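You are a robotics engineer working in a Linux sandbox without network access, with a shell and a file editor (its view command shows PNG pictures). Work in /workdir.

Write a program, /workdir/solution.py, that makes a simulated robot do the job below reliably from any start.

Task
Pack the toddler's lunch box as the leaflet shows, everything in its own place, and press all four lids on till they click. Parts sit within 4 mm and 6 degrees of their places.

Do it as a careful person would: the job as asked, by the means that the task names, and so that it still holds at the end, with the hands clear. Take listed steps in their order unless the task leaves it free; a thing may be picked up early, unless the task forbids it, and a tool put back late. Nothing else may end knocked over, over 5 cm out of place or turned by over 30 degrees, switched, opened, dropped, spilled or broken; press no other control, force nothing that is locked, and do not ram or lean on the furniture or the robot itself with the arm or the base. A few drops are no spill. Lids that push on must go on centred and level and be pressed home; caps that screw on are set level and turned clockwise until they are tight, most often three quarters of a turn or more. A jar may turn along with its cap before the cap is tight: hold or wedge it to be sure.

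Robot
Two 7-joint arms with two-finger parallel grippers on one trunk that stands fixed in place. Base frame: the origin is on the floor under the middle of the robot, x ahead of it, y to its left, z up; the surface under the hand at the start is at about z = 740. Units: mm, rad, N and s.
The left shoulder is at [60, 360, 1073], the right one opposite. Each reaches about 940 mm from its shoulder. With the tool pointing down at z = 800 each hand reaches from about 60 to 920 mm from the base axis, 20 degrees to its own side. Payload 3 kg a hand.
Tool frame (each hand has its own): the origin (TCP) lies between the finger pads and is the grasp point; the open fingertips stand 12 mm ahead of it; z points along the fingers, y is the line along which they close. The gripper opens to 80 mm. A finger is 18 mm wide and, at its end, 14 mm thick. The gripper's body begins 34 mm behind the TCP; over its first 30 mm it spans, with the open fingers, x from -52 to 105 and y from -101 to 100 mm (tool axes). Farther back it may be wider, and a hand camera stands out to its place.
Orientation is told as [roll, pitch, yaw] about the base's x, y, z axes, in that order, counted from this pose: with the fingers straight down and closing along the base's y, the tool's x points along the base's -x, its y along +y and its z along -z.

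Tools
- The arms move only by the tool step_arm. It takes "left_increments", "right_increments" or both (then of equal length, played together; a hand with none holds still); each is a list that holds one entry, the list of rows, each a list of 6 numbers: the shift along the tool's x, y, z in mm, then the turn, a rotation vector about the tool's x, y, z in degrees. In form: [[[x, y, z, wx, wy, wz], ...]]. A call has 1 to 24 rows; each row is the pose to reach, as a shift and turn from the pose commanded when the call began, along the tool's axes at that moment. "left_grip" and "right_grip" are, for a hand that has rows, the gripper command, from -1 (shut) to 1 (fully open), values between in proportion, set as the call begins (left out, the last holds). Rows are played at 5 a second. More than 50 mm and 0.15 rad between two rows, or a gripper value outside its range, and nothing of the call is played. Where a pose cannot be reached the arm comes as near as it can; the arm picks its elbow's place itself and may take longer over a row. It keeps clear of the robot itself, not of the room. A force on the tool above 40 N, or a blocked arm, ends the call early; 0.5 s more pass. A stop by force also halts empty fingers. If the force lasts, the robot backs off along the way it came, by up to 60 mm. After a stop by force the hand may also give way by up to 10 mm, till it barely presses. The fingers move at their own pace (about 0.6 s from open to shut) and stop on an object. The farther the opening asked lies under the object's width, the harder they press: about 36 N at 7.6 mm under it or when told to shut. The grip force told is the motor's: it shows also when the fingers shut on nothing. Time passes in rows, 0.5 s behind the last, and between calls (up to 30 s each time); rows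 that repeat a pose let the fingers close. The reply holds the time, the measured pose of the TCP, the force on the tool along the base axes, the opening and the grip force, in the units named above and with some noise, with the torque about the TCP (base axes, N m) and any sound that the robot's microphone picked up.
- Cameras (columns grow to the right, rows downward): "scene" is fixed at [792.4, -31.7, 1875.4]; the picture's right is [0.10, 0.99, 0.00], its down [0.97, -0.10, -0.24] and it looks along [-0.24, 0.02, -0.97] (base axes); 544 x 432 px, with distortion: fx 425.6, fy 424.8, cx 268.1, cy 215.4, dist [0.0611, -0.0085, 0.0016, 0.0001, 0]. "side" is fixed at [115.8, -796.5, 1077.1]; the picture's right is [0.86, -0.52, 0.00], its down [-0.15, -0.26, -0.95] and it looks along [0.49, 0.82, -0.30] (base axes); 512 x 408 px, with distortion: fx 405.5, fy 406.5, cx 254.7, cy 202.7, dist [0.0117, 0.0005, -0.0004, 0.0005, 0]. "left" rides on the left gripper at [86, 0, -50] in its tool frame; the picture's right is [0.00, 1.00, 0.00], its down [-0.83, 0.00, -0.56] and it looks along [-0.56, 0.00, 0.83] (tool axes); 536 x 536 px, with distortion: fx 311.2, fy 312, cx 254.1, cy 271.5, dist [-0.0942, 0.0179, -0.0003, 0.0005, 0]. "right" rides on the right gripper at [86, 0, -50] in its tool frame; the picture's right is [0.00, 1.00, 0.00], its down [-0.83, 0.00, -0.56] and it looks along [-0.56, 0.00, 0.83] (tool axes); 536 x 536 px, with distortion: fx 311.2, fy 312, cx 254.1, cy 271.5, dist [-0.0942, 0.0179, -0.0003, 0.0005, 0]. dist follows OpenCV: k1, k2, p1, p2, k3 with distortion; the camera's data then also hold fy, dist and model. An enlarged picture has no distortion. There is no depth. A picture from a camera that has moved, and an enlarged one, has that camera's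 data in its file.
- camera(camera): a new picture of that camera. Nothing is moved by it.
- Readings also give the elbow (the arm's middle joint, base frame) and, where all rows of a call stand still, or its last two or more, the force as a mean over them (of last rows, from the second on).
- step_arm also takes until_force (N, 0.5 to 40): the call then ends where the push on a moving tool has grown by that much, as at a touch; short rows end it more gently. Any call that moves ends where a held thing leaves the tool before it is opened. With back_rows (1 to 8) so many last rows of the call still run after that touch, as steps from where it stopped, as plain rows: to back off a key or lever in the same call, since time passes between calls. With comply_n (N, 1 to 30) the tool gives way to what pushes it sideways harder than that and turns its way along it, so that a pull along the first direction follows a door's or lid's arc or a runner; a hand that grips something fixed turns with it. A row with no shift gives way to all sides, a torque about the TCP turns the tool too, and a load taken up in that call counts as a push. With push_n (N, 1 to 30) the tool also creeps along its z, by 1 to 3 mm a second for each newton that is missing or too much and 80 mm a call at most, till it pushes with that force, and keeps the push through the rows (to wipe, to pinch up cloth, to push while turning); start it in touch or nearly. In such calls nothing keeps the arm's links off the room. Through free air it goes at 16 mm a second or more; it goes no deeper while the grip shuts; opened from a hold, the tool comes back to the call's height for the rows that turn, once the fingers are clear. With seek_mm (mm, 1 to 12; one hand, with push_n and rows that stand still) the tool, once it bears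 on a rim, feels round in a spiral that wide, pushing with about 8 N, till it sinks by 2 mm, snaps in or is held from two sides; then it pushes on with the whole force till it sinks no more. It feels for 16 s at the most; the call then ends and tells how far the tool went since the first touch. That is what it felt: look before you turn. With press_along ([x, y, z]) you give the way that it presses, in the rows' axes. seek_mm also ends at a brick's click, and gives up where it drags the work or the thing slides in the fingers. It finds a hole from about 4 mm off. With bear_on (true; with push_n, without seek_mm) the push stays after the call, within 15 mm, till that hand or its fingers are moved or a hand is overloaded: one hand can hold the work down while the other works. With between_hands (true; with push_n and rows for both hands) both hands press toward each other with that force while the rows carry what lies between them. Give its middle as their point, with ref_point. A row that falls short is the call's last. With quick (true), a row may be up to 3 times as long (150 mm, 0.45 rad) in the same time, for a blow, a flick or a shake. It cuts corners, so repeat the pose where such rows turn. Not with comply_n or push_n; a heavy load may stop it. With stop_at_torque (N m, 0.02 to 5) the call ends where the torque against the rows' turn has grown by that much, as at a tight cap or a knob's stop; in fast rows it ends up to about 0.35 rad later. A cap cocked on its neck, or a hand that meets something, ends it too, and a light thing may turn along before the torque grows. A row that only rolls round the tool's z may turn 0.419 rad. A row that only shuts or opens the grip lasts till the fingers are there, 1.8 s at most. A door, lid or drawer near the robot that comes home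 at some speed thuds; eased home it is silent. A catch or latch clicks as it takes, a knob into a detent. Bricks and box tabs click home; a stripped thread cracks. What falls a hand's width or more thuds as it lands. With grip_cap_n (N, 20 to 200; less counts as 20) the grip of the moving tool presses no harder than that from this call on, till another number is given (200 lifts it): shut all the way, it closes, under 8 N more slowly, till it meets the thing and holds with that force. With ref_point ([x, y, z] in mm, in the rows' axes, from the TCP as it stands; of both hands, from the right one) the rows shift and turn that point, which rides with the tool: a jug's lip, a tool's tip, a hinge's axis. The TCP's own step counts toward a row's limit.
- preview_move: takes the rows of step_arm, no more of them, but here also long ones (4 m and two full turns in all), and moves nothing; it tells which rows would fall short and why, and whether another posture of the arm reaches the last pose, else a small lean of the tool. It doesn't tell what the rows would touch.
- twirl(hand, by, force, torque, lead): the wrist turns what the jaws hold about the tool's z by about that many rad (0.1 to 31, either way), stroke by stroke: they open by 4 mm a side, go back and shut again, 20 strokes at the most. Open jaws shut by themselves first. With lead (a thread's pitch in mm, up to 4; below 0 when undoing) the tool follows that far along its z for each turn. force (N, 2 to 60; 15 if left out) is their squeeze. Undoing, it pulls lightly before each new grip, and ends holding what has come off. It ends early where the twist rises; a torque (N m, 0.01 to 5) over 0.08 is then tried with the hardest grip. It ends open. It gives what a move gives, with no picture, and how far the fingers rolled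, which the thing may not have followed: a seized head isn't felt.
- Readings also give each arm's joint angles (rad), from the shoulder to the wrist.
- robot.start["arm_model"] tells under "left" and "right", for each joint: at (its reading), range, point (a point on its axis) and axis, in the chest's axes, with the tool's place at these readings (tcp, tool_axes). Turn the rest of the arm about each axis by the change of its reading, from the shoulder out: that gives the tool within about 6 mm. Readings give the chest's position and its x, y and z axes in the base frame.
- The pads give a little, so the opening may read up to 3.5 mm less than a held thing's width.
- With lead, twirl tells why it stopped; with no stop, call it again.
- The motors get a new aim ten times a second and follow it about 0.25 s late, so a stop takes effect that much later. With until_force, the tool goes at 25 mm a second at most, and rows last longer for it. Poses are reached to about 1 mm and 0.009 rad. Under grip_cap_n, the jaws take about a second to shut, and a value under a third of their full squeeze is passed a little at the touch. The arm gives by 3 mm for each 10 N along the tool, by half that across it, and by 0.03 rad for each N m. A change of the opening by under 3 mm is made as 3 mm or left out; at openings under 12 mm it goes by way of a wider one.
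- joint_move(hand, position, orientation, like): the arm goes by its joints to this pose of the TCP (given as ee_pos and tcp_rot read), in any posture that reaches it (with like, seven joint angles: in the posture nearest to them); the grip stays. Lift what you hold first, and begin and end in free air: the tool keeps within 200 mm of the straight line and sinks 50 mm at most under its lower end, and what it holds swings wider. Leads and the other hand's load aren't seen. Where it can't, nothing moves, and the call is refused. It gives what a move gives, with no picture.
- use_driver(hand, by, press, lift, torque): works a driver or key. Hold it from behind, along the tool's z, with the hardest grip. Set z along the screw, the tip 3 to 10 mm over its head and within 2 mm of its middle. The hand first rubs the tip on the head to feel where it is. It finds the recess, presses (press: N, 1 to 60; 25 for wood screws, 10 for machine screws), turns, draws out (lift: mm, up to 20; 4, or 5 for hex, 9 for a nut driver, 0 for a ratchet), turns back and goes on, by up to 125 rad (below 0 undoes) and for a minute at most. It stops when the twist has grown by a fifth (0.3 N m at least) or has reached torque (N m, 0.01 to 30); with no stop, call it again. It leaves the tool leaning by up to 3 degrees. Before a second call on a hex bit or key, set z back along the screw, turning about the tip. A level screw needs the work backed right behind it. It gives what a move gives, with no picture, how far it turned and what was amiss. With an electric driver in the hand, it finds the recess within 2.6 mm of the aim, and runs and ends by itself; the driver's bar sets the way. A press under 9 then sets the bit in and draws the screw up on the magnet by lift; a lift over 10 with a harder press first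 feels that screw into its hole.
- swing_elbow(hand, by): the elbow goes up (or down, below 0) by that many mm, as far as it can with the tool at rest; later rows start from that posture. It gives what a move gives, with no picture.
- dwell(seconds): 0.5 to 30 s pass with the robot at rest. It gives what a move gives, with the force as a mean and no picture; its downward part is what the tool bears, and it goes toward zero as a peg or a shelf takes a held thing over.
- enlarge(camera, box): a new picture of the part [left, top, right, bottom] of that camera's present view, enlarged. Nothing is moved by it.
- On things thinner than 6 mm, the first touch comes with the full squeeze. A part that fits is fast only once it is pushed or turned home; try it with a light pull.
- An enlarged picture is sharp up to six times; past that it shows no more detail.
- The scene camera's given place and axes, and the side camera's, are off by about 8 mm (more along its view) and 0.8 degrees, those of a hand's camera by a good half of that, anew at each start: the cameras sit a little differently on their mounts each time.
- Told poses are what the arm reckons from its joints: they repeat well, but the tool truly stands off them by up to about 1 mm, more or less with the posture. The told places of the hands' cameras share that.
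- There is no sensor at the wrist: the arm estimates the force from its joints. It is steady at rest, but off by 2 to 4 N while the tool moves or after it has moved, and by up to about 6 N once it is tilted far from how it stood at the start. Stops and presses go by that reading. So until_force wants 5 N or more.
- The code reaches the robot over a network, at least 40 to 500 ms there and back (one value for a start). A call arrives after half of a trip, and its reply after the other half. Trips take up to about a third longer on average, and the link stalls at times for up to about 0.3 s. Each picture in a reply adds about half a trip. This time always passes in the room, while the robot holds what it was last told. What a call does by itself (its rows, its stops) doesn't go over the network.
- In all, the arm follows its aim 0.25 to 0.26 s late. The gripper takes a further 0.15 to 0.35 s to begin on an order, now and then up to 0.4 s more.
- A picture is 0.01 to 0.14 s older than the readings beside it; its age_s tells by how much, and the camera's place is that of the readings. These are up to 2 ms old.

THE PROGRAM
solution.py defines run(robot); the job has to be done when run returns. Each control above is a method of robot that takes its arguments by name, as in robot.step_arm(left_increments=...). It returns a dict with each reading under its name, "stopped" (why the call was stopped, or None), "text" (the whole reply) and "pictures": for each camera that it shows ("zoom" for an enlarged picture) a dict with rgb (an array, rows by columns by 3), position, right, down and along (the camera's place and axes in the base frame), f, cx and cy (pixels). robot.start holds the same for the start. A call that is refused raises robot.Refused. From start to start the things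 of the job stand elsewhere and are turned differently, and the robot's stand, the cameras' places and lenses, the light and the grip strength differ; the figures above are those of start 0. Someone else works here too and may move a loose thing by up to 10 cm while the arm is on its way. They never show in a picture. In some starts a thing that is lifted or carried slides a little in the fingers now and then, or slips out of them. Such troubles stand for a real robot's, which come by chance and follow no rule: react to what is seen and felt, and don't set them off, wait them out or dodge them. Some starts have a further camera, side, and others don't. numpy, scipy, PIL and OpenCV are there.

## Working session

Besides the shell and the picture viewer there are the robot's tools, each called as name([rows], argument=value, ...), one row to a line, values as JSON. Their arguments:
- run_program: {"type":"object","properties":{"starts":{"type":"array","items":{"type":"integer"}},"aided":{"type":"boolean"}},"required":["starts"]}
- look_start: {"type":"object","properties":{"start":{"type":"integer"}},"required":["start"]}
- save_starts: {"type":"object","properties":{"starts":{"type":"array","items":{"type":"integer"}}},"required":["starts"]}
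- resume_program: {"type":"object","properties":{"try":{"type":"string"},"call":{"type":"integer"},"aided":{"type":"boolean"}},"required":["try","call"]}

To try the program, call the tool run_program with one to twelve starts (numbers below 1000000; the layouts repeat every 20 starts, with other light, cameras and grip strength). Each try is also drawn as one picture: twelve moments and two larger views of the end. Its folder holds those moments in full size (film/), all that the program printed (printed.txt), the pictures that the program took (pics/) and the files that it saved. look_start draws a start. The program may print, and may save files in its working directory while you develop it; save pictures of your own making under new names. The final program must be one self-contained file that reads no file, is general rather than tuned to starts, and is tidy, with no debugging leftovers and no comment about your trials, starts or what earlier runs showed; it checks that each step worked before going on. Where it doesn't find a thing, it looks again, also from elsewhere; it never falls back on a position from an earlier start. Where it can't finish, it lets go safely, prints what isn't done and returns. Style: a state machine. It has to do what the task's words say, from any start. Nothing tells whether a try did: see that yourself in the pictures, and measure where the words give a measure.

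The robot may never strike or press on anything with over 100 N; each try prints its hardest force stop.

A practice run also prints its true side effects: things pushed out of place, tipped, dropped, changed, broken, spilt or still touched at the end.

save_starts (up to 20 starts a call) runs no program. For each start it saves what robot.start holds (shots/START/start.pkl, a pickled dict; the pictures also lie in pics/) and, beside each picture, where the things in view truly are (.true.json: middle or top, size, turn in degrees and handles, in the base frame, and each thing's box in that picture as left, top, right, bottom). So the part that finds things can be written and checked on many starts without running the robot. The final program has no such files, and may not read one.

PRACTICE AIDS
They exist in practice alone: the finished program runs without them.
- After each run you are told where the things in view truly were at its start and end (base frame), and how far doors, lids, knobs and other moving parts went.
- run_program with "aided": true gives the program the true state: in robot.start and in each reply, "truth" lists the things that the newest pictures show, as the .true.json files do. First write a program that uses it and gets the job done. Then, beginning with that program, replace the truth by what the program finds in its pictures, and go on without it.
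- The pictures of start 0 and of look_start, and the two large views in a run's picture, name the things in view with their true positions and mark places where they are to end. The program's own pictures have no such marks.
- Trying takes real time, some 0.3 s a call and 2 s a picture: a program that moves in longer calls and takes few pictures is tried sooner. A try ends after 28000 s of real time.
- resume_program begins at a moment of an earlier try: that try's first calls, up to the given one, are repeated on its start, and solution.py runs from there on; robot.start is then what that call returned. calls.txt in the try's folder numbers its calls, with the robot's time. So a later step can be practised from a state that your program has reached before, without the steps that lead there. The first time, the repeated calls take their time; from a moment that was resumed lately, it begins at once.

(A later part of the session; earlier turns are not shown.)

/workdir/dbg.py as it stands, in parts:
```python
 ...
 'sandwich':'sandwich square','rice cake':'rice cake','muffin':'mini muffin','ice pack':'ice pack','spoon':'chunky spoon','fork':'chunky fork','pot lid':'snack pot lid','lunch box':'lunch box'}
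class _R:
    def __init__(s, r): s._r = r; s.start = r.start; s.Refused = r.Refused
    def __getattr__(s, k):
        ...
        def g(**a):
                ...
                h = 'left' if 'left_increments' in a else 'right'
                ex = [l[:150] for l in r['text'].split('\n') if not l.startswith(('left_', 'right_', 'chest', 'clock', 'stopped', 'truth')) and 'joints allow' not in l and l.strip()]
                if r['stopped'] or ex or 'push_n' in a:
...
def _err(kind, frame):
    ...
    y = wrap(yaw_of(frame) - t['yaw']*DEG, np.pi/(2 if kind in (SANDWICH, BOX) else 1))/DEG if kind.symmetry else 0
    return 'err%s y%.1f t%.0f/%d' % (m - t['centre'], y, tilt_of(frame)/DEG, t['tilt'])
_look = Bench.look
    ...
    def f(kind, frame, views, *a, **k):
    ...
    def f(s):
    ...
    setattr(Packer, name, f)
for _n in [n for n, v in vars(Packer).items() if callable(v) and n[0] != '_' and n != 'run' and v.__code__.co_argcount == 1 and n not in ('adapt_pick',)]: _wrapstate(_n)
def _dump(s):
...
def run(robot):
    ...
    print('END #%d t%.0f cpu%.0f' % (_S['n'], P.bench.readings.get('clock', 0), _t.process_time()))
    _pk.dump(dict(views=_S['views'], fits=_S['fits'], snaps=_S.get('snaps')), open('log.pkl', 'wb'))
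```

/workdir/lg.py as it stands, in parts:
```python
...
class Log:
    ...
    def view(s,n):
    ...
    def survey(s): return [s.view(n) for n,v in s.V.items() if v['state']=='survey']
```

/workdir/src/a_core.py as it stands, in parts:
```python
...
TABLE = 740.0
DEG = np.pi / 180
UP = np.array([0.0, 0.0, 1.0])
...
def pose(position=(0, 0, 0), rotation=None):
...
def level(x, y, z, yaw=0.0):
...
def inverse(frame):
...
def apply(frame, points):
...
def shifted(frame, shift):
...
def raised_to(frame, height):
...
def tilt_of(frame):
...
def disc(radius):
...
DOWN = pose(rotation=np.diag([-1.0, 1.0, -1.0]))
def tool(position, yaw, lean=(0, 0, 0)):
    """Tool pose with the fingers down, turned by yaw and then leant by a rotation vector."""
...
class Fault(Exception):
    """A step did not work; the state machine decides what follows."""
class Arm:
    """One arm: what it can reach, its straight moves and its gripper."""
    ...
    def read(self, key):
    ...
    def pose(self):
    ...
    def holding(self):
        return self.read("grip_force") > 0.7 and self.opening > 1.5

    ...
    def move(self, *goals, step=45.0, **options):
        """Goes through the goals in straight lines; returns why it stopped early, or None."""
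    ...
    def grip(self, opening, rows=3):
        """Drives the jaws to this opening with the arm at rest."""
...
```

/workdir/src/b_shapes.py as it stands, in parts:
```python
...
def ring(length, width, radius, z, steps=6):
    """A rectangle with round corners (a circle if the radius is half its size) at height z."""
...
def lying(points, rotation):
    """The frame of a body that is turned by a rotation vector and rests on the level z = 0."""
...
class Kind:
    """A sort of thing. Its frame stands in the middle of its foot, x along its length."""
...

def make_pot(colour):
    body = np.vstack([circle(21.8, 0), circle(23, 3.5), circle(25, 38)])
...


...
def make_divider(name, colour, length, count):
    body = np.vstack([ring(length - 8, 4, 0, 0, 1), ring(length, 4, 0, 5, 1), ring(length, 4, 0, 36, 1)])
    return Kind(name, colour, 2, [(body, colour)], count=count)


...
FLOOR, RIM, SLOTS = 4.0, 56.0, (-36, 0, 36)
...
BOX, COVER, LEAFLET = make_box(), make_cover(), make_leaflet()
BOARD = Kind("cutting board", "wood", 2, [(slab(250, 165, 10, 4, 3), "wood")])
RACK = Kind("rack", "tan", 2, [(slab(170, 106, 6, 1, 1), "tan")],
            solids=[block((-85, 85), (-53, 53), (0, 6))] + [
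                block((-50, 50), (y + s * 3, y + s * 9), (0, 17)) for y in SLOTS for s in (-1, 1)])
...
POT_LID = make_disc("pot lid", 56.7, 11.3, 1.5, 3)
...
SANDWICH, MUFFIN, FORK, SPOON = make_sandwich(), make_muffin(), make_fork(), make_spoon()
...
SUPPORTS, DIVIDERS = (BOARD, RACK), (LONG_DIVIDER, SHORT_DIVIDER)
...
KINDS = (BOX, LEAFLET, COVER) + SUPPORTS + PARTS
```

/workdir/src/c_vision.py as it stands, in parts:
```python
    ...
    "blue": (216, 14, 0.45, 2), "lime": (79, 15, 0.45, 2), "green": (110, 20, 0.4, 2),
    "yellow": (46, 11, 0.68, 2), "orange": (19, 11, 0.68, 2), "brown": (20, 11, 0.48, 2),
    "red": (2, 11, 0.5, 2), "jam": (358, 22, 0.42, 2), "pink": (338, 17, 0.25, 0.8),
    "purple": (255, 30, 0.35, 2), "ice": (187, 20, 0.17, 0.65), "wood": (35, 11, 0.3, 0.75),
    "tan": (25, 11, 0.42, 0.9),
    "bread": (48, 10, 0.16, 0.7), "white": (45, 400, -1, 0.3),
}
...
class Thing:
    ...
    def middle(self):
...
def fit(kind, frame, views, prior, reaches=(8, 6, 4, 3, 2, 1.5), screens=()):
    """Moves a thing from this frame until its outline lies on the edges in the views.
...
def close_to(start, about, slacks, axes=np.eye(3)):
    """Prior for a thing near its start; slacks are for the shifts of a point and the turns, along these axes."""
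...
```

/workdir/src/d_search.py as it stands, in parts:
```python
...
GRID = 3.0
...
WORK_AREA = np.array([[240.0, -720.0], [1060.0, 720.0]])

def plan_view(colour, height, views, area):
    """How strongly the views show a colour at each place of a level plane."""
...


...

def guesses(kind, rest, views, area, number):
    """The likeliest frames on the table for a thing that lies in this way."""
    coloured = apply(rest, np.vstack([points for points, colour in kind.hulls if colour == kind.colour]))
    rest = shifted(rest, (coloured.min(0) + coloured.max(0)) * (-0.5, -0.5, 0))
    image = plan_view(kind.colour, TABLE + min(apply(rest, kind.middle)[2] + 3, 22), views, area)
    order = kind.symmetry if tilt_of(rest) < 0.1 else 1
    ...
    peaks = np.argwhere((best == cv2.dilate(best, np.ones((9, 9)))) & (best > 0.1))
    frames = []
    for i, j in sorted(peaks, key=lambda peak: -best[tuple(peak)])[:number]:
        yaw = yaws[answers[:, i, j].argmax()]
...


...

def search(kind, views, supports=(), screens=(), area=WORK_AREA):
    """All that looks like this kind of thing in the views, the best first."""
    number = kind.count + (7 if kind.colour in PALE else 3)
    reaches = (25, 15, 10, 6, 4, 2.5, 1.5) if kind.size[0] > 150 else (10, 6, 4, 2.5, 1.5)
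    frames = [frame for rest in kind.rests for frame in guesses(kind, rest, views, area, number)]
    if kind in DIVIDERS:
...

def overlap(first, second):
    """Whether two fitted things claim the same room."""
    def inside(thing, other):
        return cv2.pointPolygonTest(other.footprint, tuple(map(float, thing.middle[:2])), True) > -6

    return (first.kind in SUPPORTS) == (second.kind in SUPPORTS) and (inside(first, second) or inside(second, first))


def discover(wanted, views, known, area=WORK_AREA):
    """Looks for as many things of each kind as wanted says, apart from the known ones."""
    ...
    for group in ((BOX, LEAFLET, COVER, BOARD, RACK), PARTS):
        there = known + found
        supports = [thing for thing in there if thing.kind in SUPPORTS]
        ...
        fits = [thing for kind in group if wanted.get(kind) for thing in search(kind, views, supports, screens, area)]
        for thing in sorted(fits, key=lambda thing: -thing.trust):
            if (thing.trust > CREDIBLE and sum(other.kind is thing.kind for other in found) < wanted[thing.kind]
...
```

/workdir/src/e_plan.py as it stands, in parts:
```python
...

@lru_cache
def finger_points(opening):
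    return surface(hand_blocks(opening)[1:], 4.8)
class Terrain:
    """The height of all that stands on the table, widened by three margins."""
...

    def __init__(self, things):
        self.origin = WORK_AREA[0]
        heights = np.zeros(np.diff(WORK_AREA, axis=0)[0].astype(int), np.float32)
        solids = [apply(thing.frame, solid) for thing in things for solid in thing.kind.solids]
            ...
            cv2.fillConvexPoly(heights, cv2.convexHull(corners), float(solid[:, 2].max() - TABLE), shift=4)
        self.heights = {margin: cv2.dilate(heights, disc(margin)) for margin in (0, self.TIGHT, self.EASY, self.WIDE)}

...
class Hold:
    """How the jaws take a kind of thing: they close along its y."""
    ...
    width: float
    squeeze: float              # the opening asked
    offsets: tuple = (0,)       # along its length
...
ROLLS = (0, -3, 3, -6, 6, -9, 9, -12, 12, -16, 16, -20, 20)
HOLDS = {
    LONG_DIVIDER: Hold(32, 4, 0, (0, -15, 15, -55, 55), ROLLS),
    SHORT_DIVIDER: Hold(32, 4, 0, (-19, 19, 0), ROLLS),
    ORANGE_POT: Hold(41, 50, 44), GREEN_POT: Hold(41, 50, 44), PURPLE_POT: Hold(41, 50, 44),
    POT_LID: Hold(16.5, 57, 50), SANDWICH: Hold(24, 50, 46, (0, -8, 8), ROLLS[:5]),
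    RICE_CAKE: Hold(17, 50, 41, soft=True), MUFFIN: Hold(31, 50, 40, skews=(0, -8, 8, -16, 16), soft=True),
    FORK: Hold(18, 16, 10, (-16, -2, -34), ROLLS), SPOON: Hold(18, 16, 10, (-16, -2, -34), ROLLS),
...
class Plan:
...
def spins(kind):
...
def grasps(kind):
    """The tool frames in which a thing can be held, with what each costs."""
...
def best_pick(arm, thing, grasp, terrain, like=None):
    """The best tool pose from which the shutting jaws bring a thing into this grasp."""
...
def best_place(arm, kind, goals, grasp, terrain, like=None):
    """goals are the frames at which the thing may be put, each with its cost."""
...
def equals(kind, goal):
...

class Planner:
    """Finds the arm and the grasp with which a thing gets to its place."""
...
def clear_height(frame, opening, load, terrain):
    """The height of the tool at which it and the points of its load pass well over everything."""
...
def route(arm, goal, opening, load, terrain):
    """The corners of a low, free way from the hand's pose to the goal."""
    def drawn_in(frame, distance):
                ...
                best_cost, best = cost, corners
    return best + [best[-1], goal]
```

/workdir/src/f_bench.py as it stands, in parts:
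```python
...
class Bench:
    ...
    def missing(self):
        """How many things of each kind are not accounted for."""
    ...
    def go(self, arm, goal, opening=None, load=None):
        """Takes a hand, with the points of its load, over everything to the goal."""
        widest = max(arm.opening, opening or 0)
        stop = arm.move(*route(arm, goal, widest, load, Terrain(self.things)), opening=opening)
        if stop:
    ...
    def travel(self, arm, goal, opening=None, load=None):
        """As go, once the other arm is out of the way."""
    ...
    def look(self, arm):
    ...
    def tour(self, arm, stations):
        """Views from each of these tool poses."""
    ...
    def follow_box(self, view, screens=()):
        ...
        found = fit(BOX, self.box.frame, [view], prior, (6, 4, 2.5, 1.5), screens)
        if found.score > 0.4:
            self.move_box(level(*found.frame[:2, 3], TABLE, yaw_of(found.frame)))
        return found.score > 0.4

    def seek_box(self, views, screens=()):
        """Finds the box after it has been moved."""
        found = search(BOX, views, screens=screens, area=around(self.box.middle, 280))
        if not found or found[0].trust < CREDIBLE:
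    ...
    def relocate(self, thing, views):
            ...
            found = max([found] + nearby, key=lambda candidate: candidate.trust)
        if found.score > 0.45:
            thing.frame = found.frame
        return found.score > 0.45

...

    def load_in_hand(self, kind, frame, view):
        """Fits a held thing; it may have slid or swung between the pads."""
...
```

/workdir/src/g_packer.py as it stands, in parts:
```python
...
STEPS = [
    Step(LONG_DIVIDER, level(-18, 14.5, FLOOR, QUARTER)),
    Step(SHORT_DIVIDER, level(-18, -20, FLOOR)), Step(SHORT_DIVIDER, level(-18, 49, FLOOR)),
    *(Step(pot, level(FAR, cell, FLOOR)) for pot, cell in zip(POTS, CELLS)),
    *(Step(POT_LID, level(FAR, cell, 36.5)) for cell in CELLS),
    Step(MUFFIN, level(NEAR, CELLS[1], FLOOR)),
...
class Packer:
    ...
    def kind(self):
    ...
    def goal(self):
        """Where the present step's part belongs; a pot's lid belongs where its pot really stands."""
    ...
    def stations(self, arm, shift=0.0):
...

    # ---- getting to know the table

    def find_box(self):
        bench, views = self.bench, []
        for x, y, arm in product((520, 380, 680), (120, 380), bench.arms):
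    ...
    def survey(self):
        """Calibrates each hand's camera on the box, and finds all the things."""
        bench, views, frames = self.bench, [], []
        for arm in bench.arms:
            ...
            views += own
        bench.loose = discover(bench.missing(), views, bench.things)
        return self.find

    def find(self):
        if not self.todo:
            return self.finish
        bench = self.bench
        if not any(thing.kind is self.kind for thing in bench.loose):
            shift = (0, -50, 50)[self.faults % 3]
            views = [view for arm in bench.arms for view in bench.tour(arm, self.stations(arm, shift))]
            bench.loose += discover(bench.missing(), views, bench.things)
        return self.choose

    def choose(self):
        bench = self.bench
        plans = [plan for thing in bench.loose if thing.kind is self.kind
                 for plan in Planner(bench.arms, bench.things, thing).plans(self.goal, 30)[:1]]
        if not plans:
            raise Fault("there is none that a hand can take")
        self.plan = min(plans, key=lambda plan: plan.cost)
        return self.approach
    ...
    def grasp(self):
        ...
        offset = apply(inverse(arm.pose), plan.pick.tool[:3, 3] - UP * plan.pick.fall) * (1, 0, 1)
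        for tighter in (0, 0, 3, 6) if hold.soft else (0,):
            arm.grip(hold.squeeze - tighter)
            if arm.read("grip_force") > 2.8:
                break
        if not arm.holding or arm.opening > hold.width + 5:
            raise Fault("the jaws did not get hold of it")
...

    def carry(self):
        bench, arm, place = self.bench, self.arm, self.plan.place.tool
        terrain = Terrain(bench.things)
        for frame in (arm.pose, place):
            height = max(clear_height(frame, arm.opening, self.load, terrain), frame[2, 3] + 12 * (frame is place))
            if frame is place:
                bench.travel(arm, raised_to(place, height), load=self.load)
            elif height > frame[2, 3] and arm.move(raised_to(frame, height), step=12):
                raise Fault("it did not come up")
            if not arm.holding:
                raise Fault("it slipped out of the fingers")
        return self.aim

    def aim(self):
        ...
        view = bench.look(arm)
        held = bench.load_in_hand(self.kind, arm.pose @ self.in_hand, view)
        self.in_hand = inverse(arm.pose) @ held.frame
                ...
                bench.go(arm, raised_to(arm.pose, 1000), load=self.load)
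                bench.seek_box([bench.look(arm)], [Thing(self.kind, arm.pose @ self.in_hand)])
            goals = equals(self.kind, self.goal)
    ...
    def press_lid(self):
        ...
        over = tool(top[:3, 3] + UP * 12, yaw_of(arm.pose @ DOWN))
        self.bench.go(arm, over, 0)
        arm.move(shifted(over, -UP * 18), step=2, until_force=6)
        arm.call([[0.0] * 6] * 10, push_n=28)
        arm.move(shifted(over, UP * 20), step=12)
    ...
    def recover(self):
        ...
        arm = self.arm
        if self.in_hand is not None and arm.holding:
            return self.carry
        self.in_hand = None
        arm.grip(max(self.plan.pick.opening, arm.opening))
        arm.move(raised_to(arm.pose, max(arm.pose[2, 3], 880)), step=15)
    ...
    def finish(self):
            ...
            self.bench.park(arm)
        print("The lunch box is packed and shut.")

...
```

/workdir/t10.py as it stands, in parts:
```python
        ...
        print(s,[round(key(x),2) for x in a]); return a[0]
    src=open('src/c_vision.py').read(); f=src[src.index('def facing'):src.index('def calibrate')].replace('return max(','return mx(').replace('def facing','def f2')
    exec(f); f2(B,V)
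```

View /workdir/a.png

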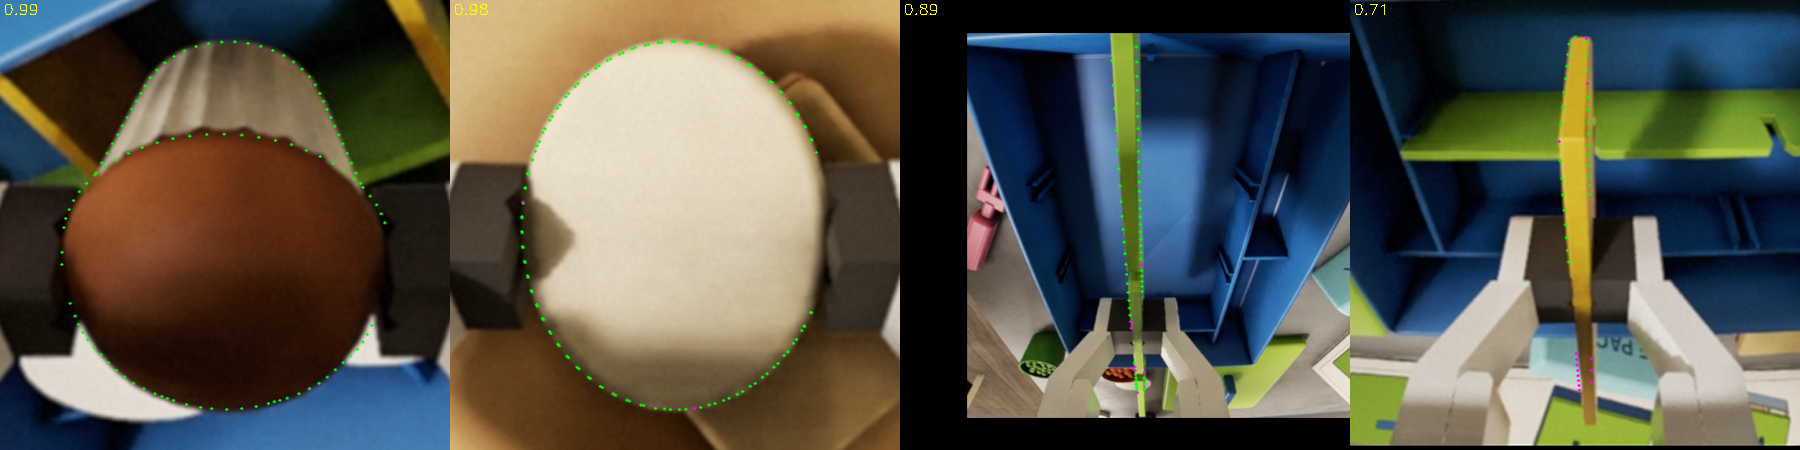

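```bash
cd /workdir
python - <<'EOF'
def sub(p,*pairs):
    s=open(p).read()
    for a,b in zip(pairs[::2],pairs[1::2]):
        assert s.count(a)==1,(p,a,s.count(a)); s=s.replace(a,b)
    open(p,'w').write(s)
open('ed.py','w').write('''def sub(p,*pairs):
    p='/workdir/'+p; s=open(p).read()
    for a,b in zip(pairs[::2],pairs[1::2]):
        assert s.count(a)==1,(p,a,s.count(a)); s=s.replace(a,b)
    open(p,'w').write(s)
def cut(p,a,b,new):
    p='/workdir/'+p; s=open(p).read(); i=s.index(a); j=s.index(b,i+1) if b else len(s)
    open(p,'w').write(s[:i]+new+s[j:])
''')
from ed import *
sub('src/a_core.py','> 0.7 and self.opening','> 0.5 and self.opening')
sub('src/b_shapes.py',"[ring(length - 8, 4, 0, 0, 1), ring(length, 4, 0, 5, 1), ring(length, 4, 0, 36, 1)]","[ring(length - 8, 3.4, 0, 0, 1), ring(length, 3.4, 0, 5, 1), ring(length, 3.4, 0, 36, 1)]",
'''def make_pot(colour):''','''def squeezed(kind, width):
    """A soft thing as it looks between jaws that leave it this width."""
    scale = (1, min(width / kind.size[1], 1), 1)
    hulls, faces = ([(points * scale, colour) for points, colour in parts] for parts in (kind.hulls, kind.faces))
    return Kind(kind.name, kind.colour, kind.symmetry, hulls, faces)


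def make_pot(colour):''')
sub('src/c_vision.py','"yellow": (46, 11, 0.68, 2)','"yellow": (50, 13, 0.5, 2)','"bread": (48, 10, 0.16, 0.7)','"bread": (50, 18, 0.1, 0.46)',
'"wood": (35, 11, 0.3, 0.75)','"wood": (38, 13, 0.26, 0.75)')
sub('src/d_search.py','TABLE + min(apply(rest, kind.middle)[2] + 3, 22)','TABLE + min(kind.size[2], 22) + 2',
'def guesses(kind, rest, views, area, number):','def guesses(kind, rest, views, area, number, taken):',
'''    """The likeliest frames on the table for a thing that lies in this way."""''','''    """The likeliest frames on the table, away from the taken footprints, for a thing that lies in this way."""''',
'''    frames = []
    for i, j in sorted(peaks''','''    peaks = [peak for peak in peaks if not any(covers(footprint, area[0] + GRID * peak) for footprint in taken)]
    frames = []
    for i, j in sorted(peaks''',
'''def plan_view(''','''def covers(footprint, point, margin=0.0):
    return cv2.pointPolygonTest(footprint, tuple(map(float, point[:2])), True) > -margin


def plan_view(''',
'''def search(kind, views, supports=(), screens=(), area=WORK_AREA):
    """All that looks like this kind of thing in the views, the best first."""
''','''def search(kind, views, known=(), area=WORK_AREA):
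    """All that looks like this kind of thing in the views, apart from the known things; the best first."""
    supports = [thing for thing in known if thing.kind in SUPPORTS]
    screens = [thing for thing in known if thing.kind in (BOX, RACK)]
    taken = [thing.footprint for thing in known if thing.kind not in SUPPORTS]
''','guesses(kind, rest, views, area, number)]','guesses(kind, rest, views, area, number, taken)]',
'kind.count + (7 if','kind.count + (9 if')
cut('src/d_search.py','def overlap','def discover','''def overlap(first, second):
    """Whether two fitted things claim the same room."""
    return (first.kind in SUPPORTS) == (second.kind in SUPPORTS) and (
        covers(first.footprint, second.middle, 6) or covers(second.footprint, first.middle, 6))


''')
cut('src/d_search.py','        there = known + found','        for thing in sorted(fits','''        fits = [thing for kind in group if wanted.get(kind) for thing in search(kind, views, known + found, area)]
''')
sub('src/e_plan.py','''    def __init__(self, things):
        self.origin = WORK_AREA[0]
        heights = np.zeros(''','''    def __init__(self, things, least=0.0):
        self.origin = WORK_AREA[0]
        heights = np.zeros(''','''        self.heights = {margin: cv2.dilate(heights, disc(margin))''','''        heights = np.maximum(heights, least)
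        self.heights = {margin: cv2.dilate(heights, disc(margin))''',
'''    squeeze: float              # the opening asked''','''    squeeze: float              # the opening asked; for soft things, the least''',
'SANDWICH: Hold(24, 50, 46, (0, -8, 8), ROLLS[:5]),','SANDWICH: Hold(24, 50, 42, (0, -8, 8), ROLLS[:5], soft=True),',
'Hold(17, 50, 41, soft=True), MUFFIN: Hold(31, 50, 40,','Hold(17, 50, 36, soft=True), MUFFIN: Hold(31, 50, 33,',
'''    """The corners of a low, free way from the hand's pose to the goal."""''','''    """The corners of a low, free way from the hand's pose to the goal, or to just above what is there."""''',
'''    return best + [best[-1], goal]''','''    return best + [best[-1], raised_to(goal, max(goal[2, 3], clear_height(goal, opening, load, terrain)))]''')
cut('src/e_plan.py','class Planner:','@lru_cache\ndef skin','''def free_spots(thing, others, terrain, arms):
    """Free, level places for a thing among the others, the handiest first."""
    heights = terrain.heights[0][::2, ::2]
    edges = cv2.morphologyEx(heights, cv2.MORPH_GRADIENT, np.ones((3, 3))) > 1
    room = 2 * cv2.distanceTransform(1 - edges.astype(np.uint8), cv2.DIST_L2, 5)
    middles = [other.middle[:2] for other in others + [thing] if other.kind is not LEAFLET]
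    among = cv2.convexHull(np.array(middles, np.float32))
    box = next(other.footprint for other in others if other.kind is BOX)
    needed = np.linalg.norm(thing.kind.size[:2]) / 2 + 8
    rated = []
    for i, j in 10 * np.argwhere(((heights < BOARD.size[2] + 1) & (room > needed))[::10, ::10]):
        place = WORK_AREA[0] + 2 * np.array([i, j])
        if covers(among, place) and not covers(box, place):
            far = max(np.linalg.norm(place - arm.shoulder[:2]) for arm in arms)
            cost = (max(needed + 45 - room[i, j], 0) + 0.25 * max(far - 760, 0)
                    + 0.03 * np.linalg.norm(place - thing.middle[:2]))
            rated.append((cost, np.r_[place, TABLE + heights[i, j]]))
    chosen = []
    for _, place in sorted(rated, key=lambda entry: entry[0]):
        if len(chosen) < 5 and all(np.linalg.norm(place - other) > 70 for other in chosen):
            chosen.append(place)
    return [level(*place, yaw) for place in chosen for yaw in np.arange(8 if thing.kind.symmetry else 1) * np.pi / 4]


class Planner:
    """Finds the arm and the grasp with which a thing gets to its goal, if need be with a stop on the way."""

    DETOUR = 30.0   # the cost of a stop

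    def __init__(self, arms, things, thing, goal):
        self.arms, self.thing, self.kind, self.goals = arms, thing, thing.kind, equals(thing.kind, goal)
        self.others = [other for other in things if other is not thing]
        self.without, terrain = Terrain(self.others), Terrain(things)
        holds = [(arm, grasp, cost) for arm in arms for grasp, cost in grasps(self.kind)]
        picks = [(arm, grasp, cost, best_pick(arm, thing, grasp, terrain)) for arm, grasp, cost in holds]
        self.picks = sorted((entry for entry in picks if entry[3].cost < np.inf), key=lambda e: e[2] + e[3].cost)[:24]
        straight = [(arm, grasp, cost + best_place(arm, self.kind, self.goals, grasp, self.without).cost)
                    for arm, grasp, cost in holds if tilt_of(grasp @ DOWN) < 10 * DEG]
        self.straight = sorted(straight, key=lambda entry: entry[2])[:8]

    def towards(self, goals, spot=None):
        places = [best_place(arm, self.kind, goals, grasp, self.without) for arm, grasp, _, _ in self.picks]
        return [Plan(cost + pick.cost + place.cost, arm, self.thing, grasp, pick, place, spot)
                for (arm, grasp, cost, pick), place in zip(self.picks, places) if place.cost < np.inf]

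    def stops(self, spot):
        """The frames in which the thing may be put down at a spot, each with its cost."""
        leans = [(0, 0.0)]
        if tilt_of(self.thing.frame) > 45 * DEG:
            leans += [(lean * DEG, 1.2 * abs(lean)) for lean in (-24, -12, 12, 24)]
            leans += [(side * tilt_of(self.thing.frame), 70.0) for side in (-1, 1)]
        turns = [np.eye(4)] if self.kind.symmetry else spins(self.kind)
        return [(spot @ spin @ (lying(self.kind.points, (0, lean, 0)) if lean else np.eye(4)), cost)
                for lean, cost in leans for spin in turns]

    def onward(self, spot):
        """What it would cost to go on from a spot with a straight hand."""
        thing = Thing(self.kind, spot)
        return min([150] + [cost + best_pick(arm, thing, grasp, self.without).cost for arm, grasp, cost in self.straight])

    def best(self):
        plans = [plan for plan in self.towards(self.goals) if plan.place.fall < 62]
        for plan in plans:
            plan.cost += tilt_of(plan.grasp @ DOWN) / DEG
        if self.kind not in DIVIDERS and all(plan.cost > self.straight[0][2] + self.DETOUR for plan in plans):
            for spot in free_spots(self.thing, self.others, self.without, self.arms):
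                ways = [plan for plan in self.towards(self.stops(spot), spot) if plan.place.fall < 4]
                if ways:
                    plans.append(min(ways, key=lambda plan: plan.cost))
                    plans[-1].cost += self.DETOUR + self.onward(spot)
        return min(plans, key=lambda plan: plan.cost, default=None)


''')
sub('src/f_bench.py',"Terrain(self.things)), opening=opening)","Terrain(self.things, RIM)), opening=opening)",
'''        """Takes a hand, with the points of its load, over everything to the goal."""''','''        """Takes a hand and the points of its load to the goal, or above it, well over all that may stand about."""''',
'''    def seek_box(self, views, screens=()):''','''    def seek_box(self, views):''',
"search(BOX, views, screens=screens, area=","search(BOX, views, area=",
'''        if found.score > 0.45:
            thing.frame = found.frame
        return found.score > 0.45''','''        if found.score > 0.4:
            thing.frame = found.frame
        return found.score > 0.4''')
cut('src/f_bench.py','    def load_in_hand',None,'''    def load_in_hand(self, arm, kind, frame, view):
        """Fits a held thing; it may have slid or swung between the pads."""
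        shape = squeezed(kind, arm.opening + 1) if HOLDS[kind].soft else kind
        pads = apply(inverse(frame), view.tool[:3, 3])
        tight, loose = (fit(shape, frame, [view], close_to(frame, pads, slacks, view.tool[:3, :3]), reaches)
                        for slacks, reaches in (((1, 1, 0.4, 0.003, 0.005, 0.003), (4, 2.5, 1.5)),
                                                ((5, 1, 5, 0.01, 0.1, 0.01), (10, 7, 4, 2.5, 1.5))))
        return loose if loose.score > tight.score + 0.15 else tight
''')
sub('src/g_packer.py','''        plans = [plan for thing in bench.loose if thing.kind is self.kind
                 for plan in Planner(bench.arms, bench.things, thing).plans(self.goal, 30)[:1]]
        if not plans:
            raise Fault("there is none that a hand can take")
        self.plan = min(plans, key=lambda plan: plan.cost)''','''        plans = [Planner(bench.arms, bench.things, thing, self.goal).best()
                 for thing in bench.loose if thing.kind is self.kind]
        if not any(plans):
            raise Fault("there is none that a hand can take")
        self.plan = min(filter(None, plans), key=lambda plan: plan.cost)''',
'''        for tighter in (0, 0, 3, 6) if hold.soft else (0,):
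            arm.grip(hold.squeeze - tighter)
            if arm.read("grip_force") > 2.8:
                break
''','''        for opening in np.arange(hold.width + 3.8, hold.squeeze, -3.2) if hold.soft else [hold.squeeze]:
            arm.grip(opening)
            if arm.read("grip_force") > 1.8 and arm.opening < hold.width + 1:
                break
''',
"bench.load_in_hand(self.kind,","bench.load_in_hand(arm, self.kind,",
"bench.seek_box([bench.look(arm)], [Thing(self.kind, arm.pose @ self.in_hand)])","bench.seek_box([bench.look(arm)])",
'''        bench.loose = discover(bench.missing(), views, bench.things)
''','''        bench.loose = discover(bench.missing(), views, bench.things)
        if any(bench.missing().values()):
            self.sweep(40)
''',
'''        bench = self.bench
        if not any(thing.kind is self.kind for thing in bench.loose):
            shift = (0, -50, 50)[self.faults % 3]
            views = [view for arm in bench.arms for view in bench.tour(arm, self.stations(arm, shift))]
            bench.loose += discover(bench.missing(), views, bench.things)
        return self.choose
''','''        if not any(thing.kind is self.kind for thing in self.bench.loose):
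            self.sweep((0, -50, 50)[self.faults % 3])
        return self.choose
''',
'''    # ---- getting to know the table
''','''    def sweep(self, shift):
        """Looks over the whole table again for what is missing."""
        bench = self.bench
        views = [view for arm in bench.arms for view in bench.tour(arm, self.stations(arm, shift))]
        bench.loose += discover(bench.missing(), views, bench.things)

    # ---- getting to know the table
''',
"        bench, views, frames = self.bench, [], []","        bench, views = self.bench, []",
'''        self.bench.go(arm, over, 0)
        arm.move(shifted(over, -UP * 18), step=2, until_force=6)''','''        self.bench.go(arm, over, 0)
        arm.move(over, step=8)
        arm.move(shifted(over, -UP * 18), step=2, until_force=6)''',
'''        if self.in_hand is not None and arm.holding:
            return self.carry''','''        if self.in_hand is not None and arm.holding:
            if self.faults > 2:
                return self.give_up
            return self.carry''')
cut('src/g_packer.py','    def carry(self):','    def aim','''    def carry(self):
        bench, arm = self.bench, self.arm
        height = clear_height(arm.pose, arm.opening, self.load, Terrain(bench.things, RIM))
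        if height > arm.pose[2, 3] and arm.move(raised_to(arm.pose, height), step=12):
            raise Fault("it did not come up")
        if arm.holding:
            bench.travel(arm, shifted(self.plan.place.tool, UP * 12), load=self.load)
        if not arm.holding:
            raise Fault("it slipped out of the fingers")
        return self.aim

''')
sub('dbg.py',"class _R:","""import builtins as _b
_F = open('dbg.txt', 'w', buffering=1)
def print(*a): _b.print(*a, file=_F)
class _R:""",
"not in ('adapt_pick',)","not in ('adapt_pick', 'sweep')",
"l.startswith(('left_', 'right_', 'chest', 'clock', 'stopped', 'truth'))","l.startswith(('left_', 'right_', 'chest', 'clock', 'stop', 'truth'))",
"return 'err%s y%.1f t%.0f/%d' %","if kind is POT_LID and np.linalg.norm(m - t['centre']) > 30: return ''\n    return 'err%s y%.1f t%.0f/%d' %",
"    _pk.dump(dict(","    _pk.dump(dict(left=len(P.todo), ")
EOF
cat > rep.py <<'EOF'
"""short report of a batch: rep.py RUN [starts]"""
import sys,glob,re,numpy as np
for d in sorted(glob.glob('/workdir/runs/%s_start*'%sys.argv[1]),key=lambda d:int(d.split('start')[1])):
    if sys.argv[2:] and d.split('start')[1] not in sys.argv[2:]: continue
    L=open(d+'/dbg.txt').read().split('\n'); print('==',d.split('/')[-1],[l for l in L if l.startswith('END')]); kind=''; n=0; out=[]
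    for l in L:
        if l.startswith('FIND'): kind=l[5:].split(' #')[0]; continue
        if 'mounts' in l:
            if '{}' not in l: out.append('  '+l[l.index('missing'):])
        elif 'CHECK' in l:
            off=np.array(re.search(r'off\[(.*?)\]',l)[1].split(),float); m=re.search(r'TRUE-err\[(.*?)\] y(\S+) t\d+/(\d+)',l)
            if np.linalg.norm(off)>2.8 or m and (np.linalg.norm(np.array(m[1].split(),float))>2.8 or abs(float(m[2]))>3.5 or int(m[3])>3): out.append('  %s:%s'%(kind,l[9:]))
        elif 'VIA' in l: out.append('  %s: via%s'%(kind,l.split('VIA')[1]))
        elif l and not l.startswith((' ','END','RECOVER','The lunch')) or '!!' in l or 'File' in l: out.append('  '+(kind+': ' if l.startswith('no ') else '')+l[:130])
        elif l.startswith('     #') and re.search('thud|limit|reach|left the tool.*xx',l): out.append('  %s:%s'%(kind,l[4:170]))
    prev=None
    for o in out:
        if o!=prev: print(o)
        prev=o
EOF
./build.sh; cat > u6.py <<'EOF'
from lg import *
L=Log('012_start40'); V=L.survey(); box=Thing(BOX,L.snaps[32]['box']); t0=time.time()
F=discover({k:k.count for k in KINDS if k is not BOX},V,[box]); print(time.time()-t0,[(f.kind.name,round(f.score,2)) for f in F])
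arms=[Arm(None,n,{}) for n in('left','right')]
for st in STEPS[9:]:
    for t in F:
        if t.kind is st.kind:
            p=Planner(arms,F+[box],t,box.frame@st.place).best(); print(t.kind.name,round(p.cost),p.spot is not None,end='; ')
EOF
python u6.py; python t6.py 20 21 23 24 25 26 27 28 29 31 34 38
```

```text
1616 solution.py
23.07997751235962 [('box lid', 0.92), ('cutting board', 0.92), ('leaflet', 0.61), ('rack', 0.5), ('pot lid', 0.9), ('purple pot', 0.92), ('rice cake', 0.87), ('rice cake', 0.83), ('muffin', 0.84), ('long divider', 0.88), ('green pot', 0.84), ('pot lid', 0.78), ('pot lid', 0.77), ('spoon', 0.85), ('orange pot', 0.8), ('ice pack', 0.7), ('sandwich', 0.66), ('short divider', 0.69), ('short divider', 0.7), ('sandwich', 0.58), ('fork', 0.54)]
muffin 10 False; rice cake 96 True; rice cake 34 False; sandwich 42 False; sandwich 43 False; rice cake 80 True; rice cake 18 False; sandwich 20 False; sandwich 21 False; fork 65 False; spoon 49 False; ice pack 48 False; box lid 1 False; 20 23s  ||  lid 1.00 oard 0.92 flet 0.81 rack 0.60  lid 0.88  lid 0.82
21 19s  ||  lid 0.88 flet 0.78 oard 0.73 rack 0.62  lid 0.87  lid 0.85
23 19s  ||  lid 0.91 oard 0.83 flet 0.74 rack 0.57  lid 0.71  lid 0.69
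24 21s  ||  lid 1.00 flet 0.81 oard 0.72 rack 0.60  lid 0.84  lid 0.84
25 21s  ||  lid 0.92 oard 0.81 flet 0.62 rack 0.50  lid 0.75  lid 0.77
26 22s  orange pot e[0.1 0.5 0.1] y0 t0/0 s0.58; fork e[-1.8  0.3 -0.4] y-1 t0/0 s0.50; || oard 0.87  lid 0.83 flet 0.79 rack 0.55  lid 0.86  lid 0.80
27 20s  ||  lid 0.95 oard 0.94 flet 0.61 rack 0.60  lid 0.85  lid 0.84
28 19s  muffin e[0.8 0.  0.4] y0 t5/0 s0.74; ||  lid 0.99 flet 0.77 oard 0.77 rack 0.49  lid 0.85  lid 0.80
29 20s  fork e[ 1.5 -0.9 -0.2] y0 t0/0 s0.52; ||  lid 0.86 flet 0.65 oard 0.59 rack 0.55  lid 0.85  lid 0.81
31 22s  ||  lid 0.92 flet 0.64 oard 0.57 rack 0.56  lid 0.86  lid 0.84
34 21s  ||  lid 0.94 oard 0.78 flet 0.67 rack 0.58  lid 0.89  lid 0.85
38 18s  ||  lid 0.94 oard 0.86 flet 0.73 rack 0.59  lid 0.88  lid 0.83
```

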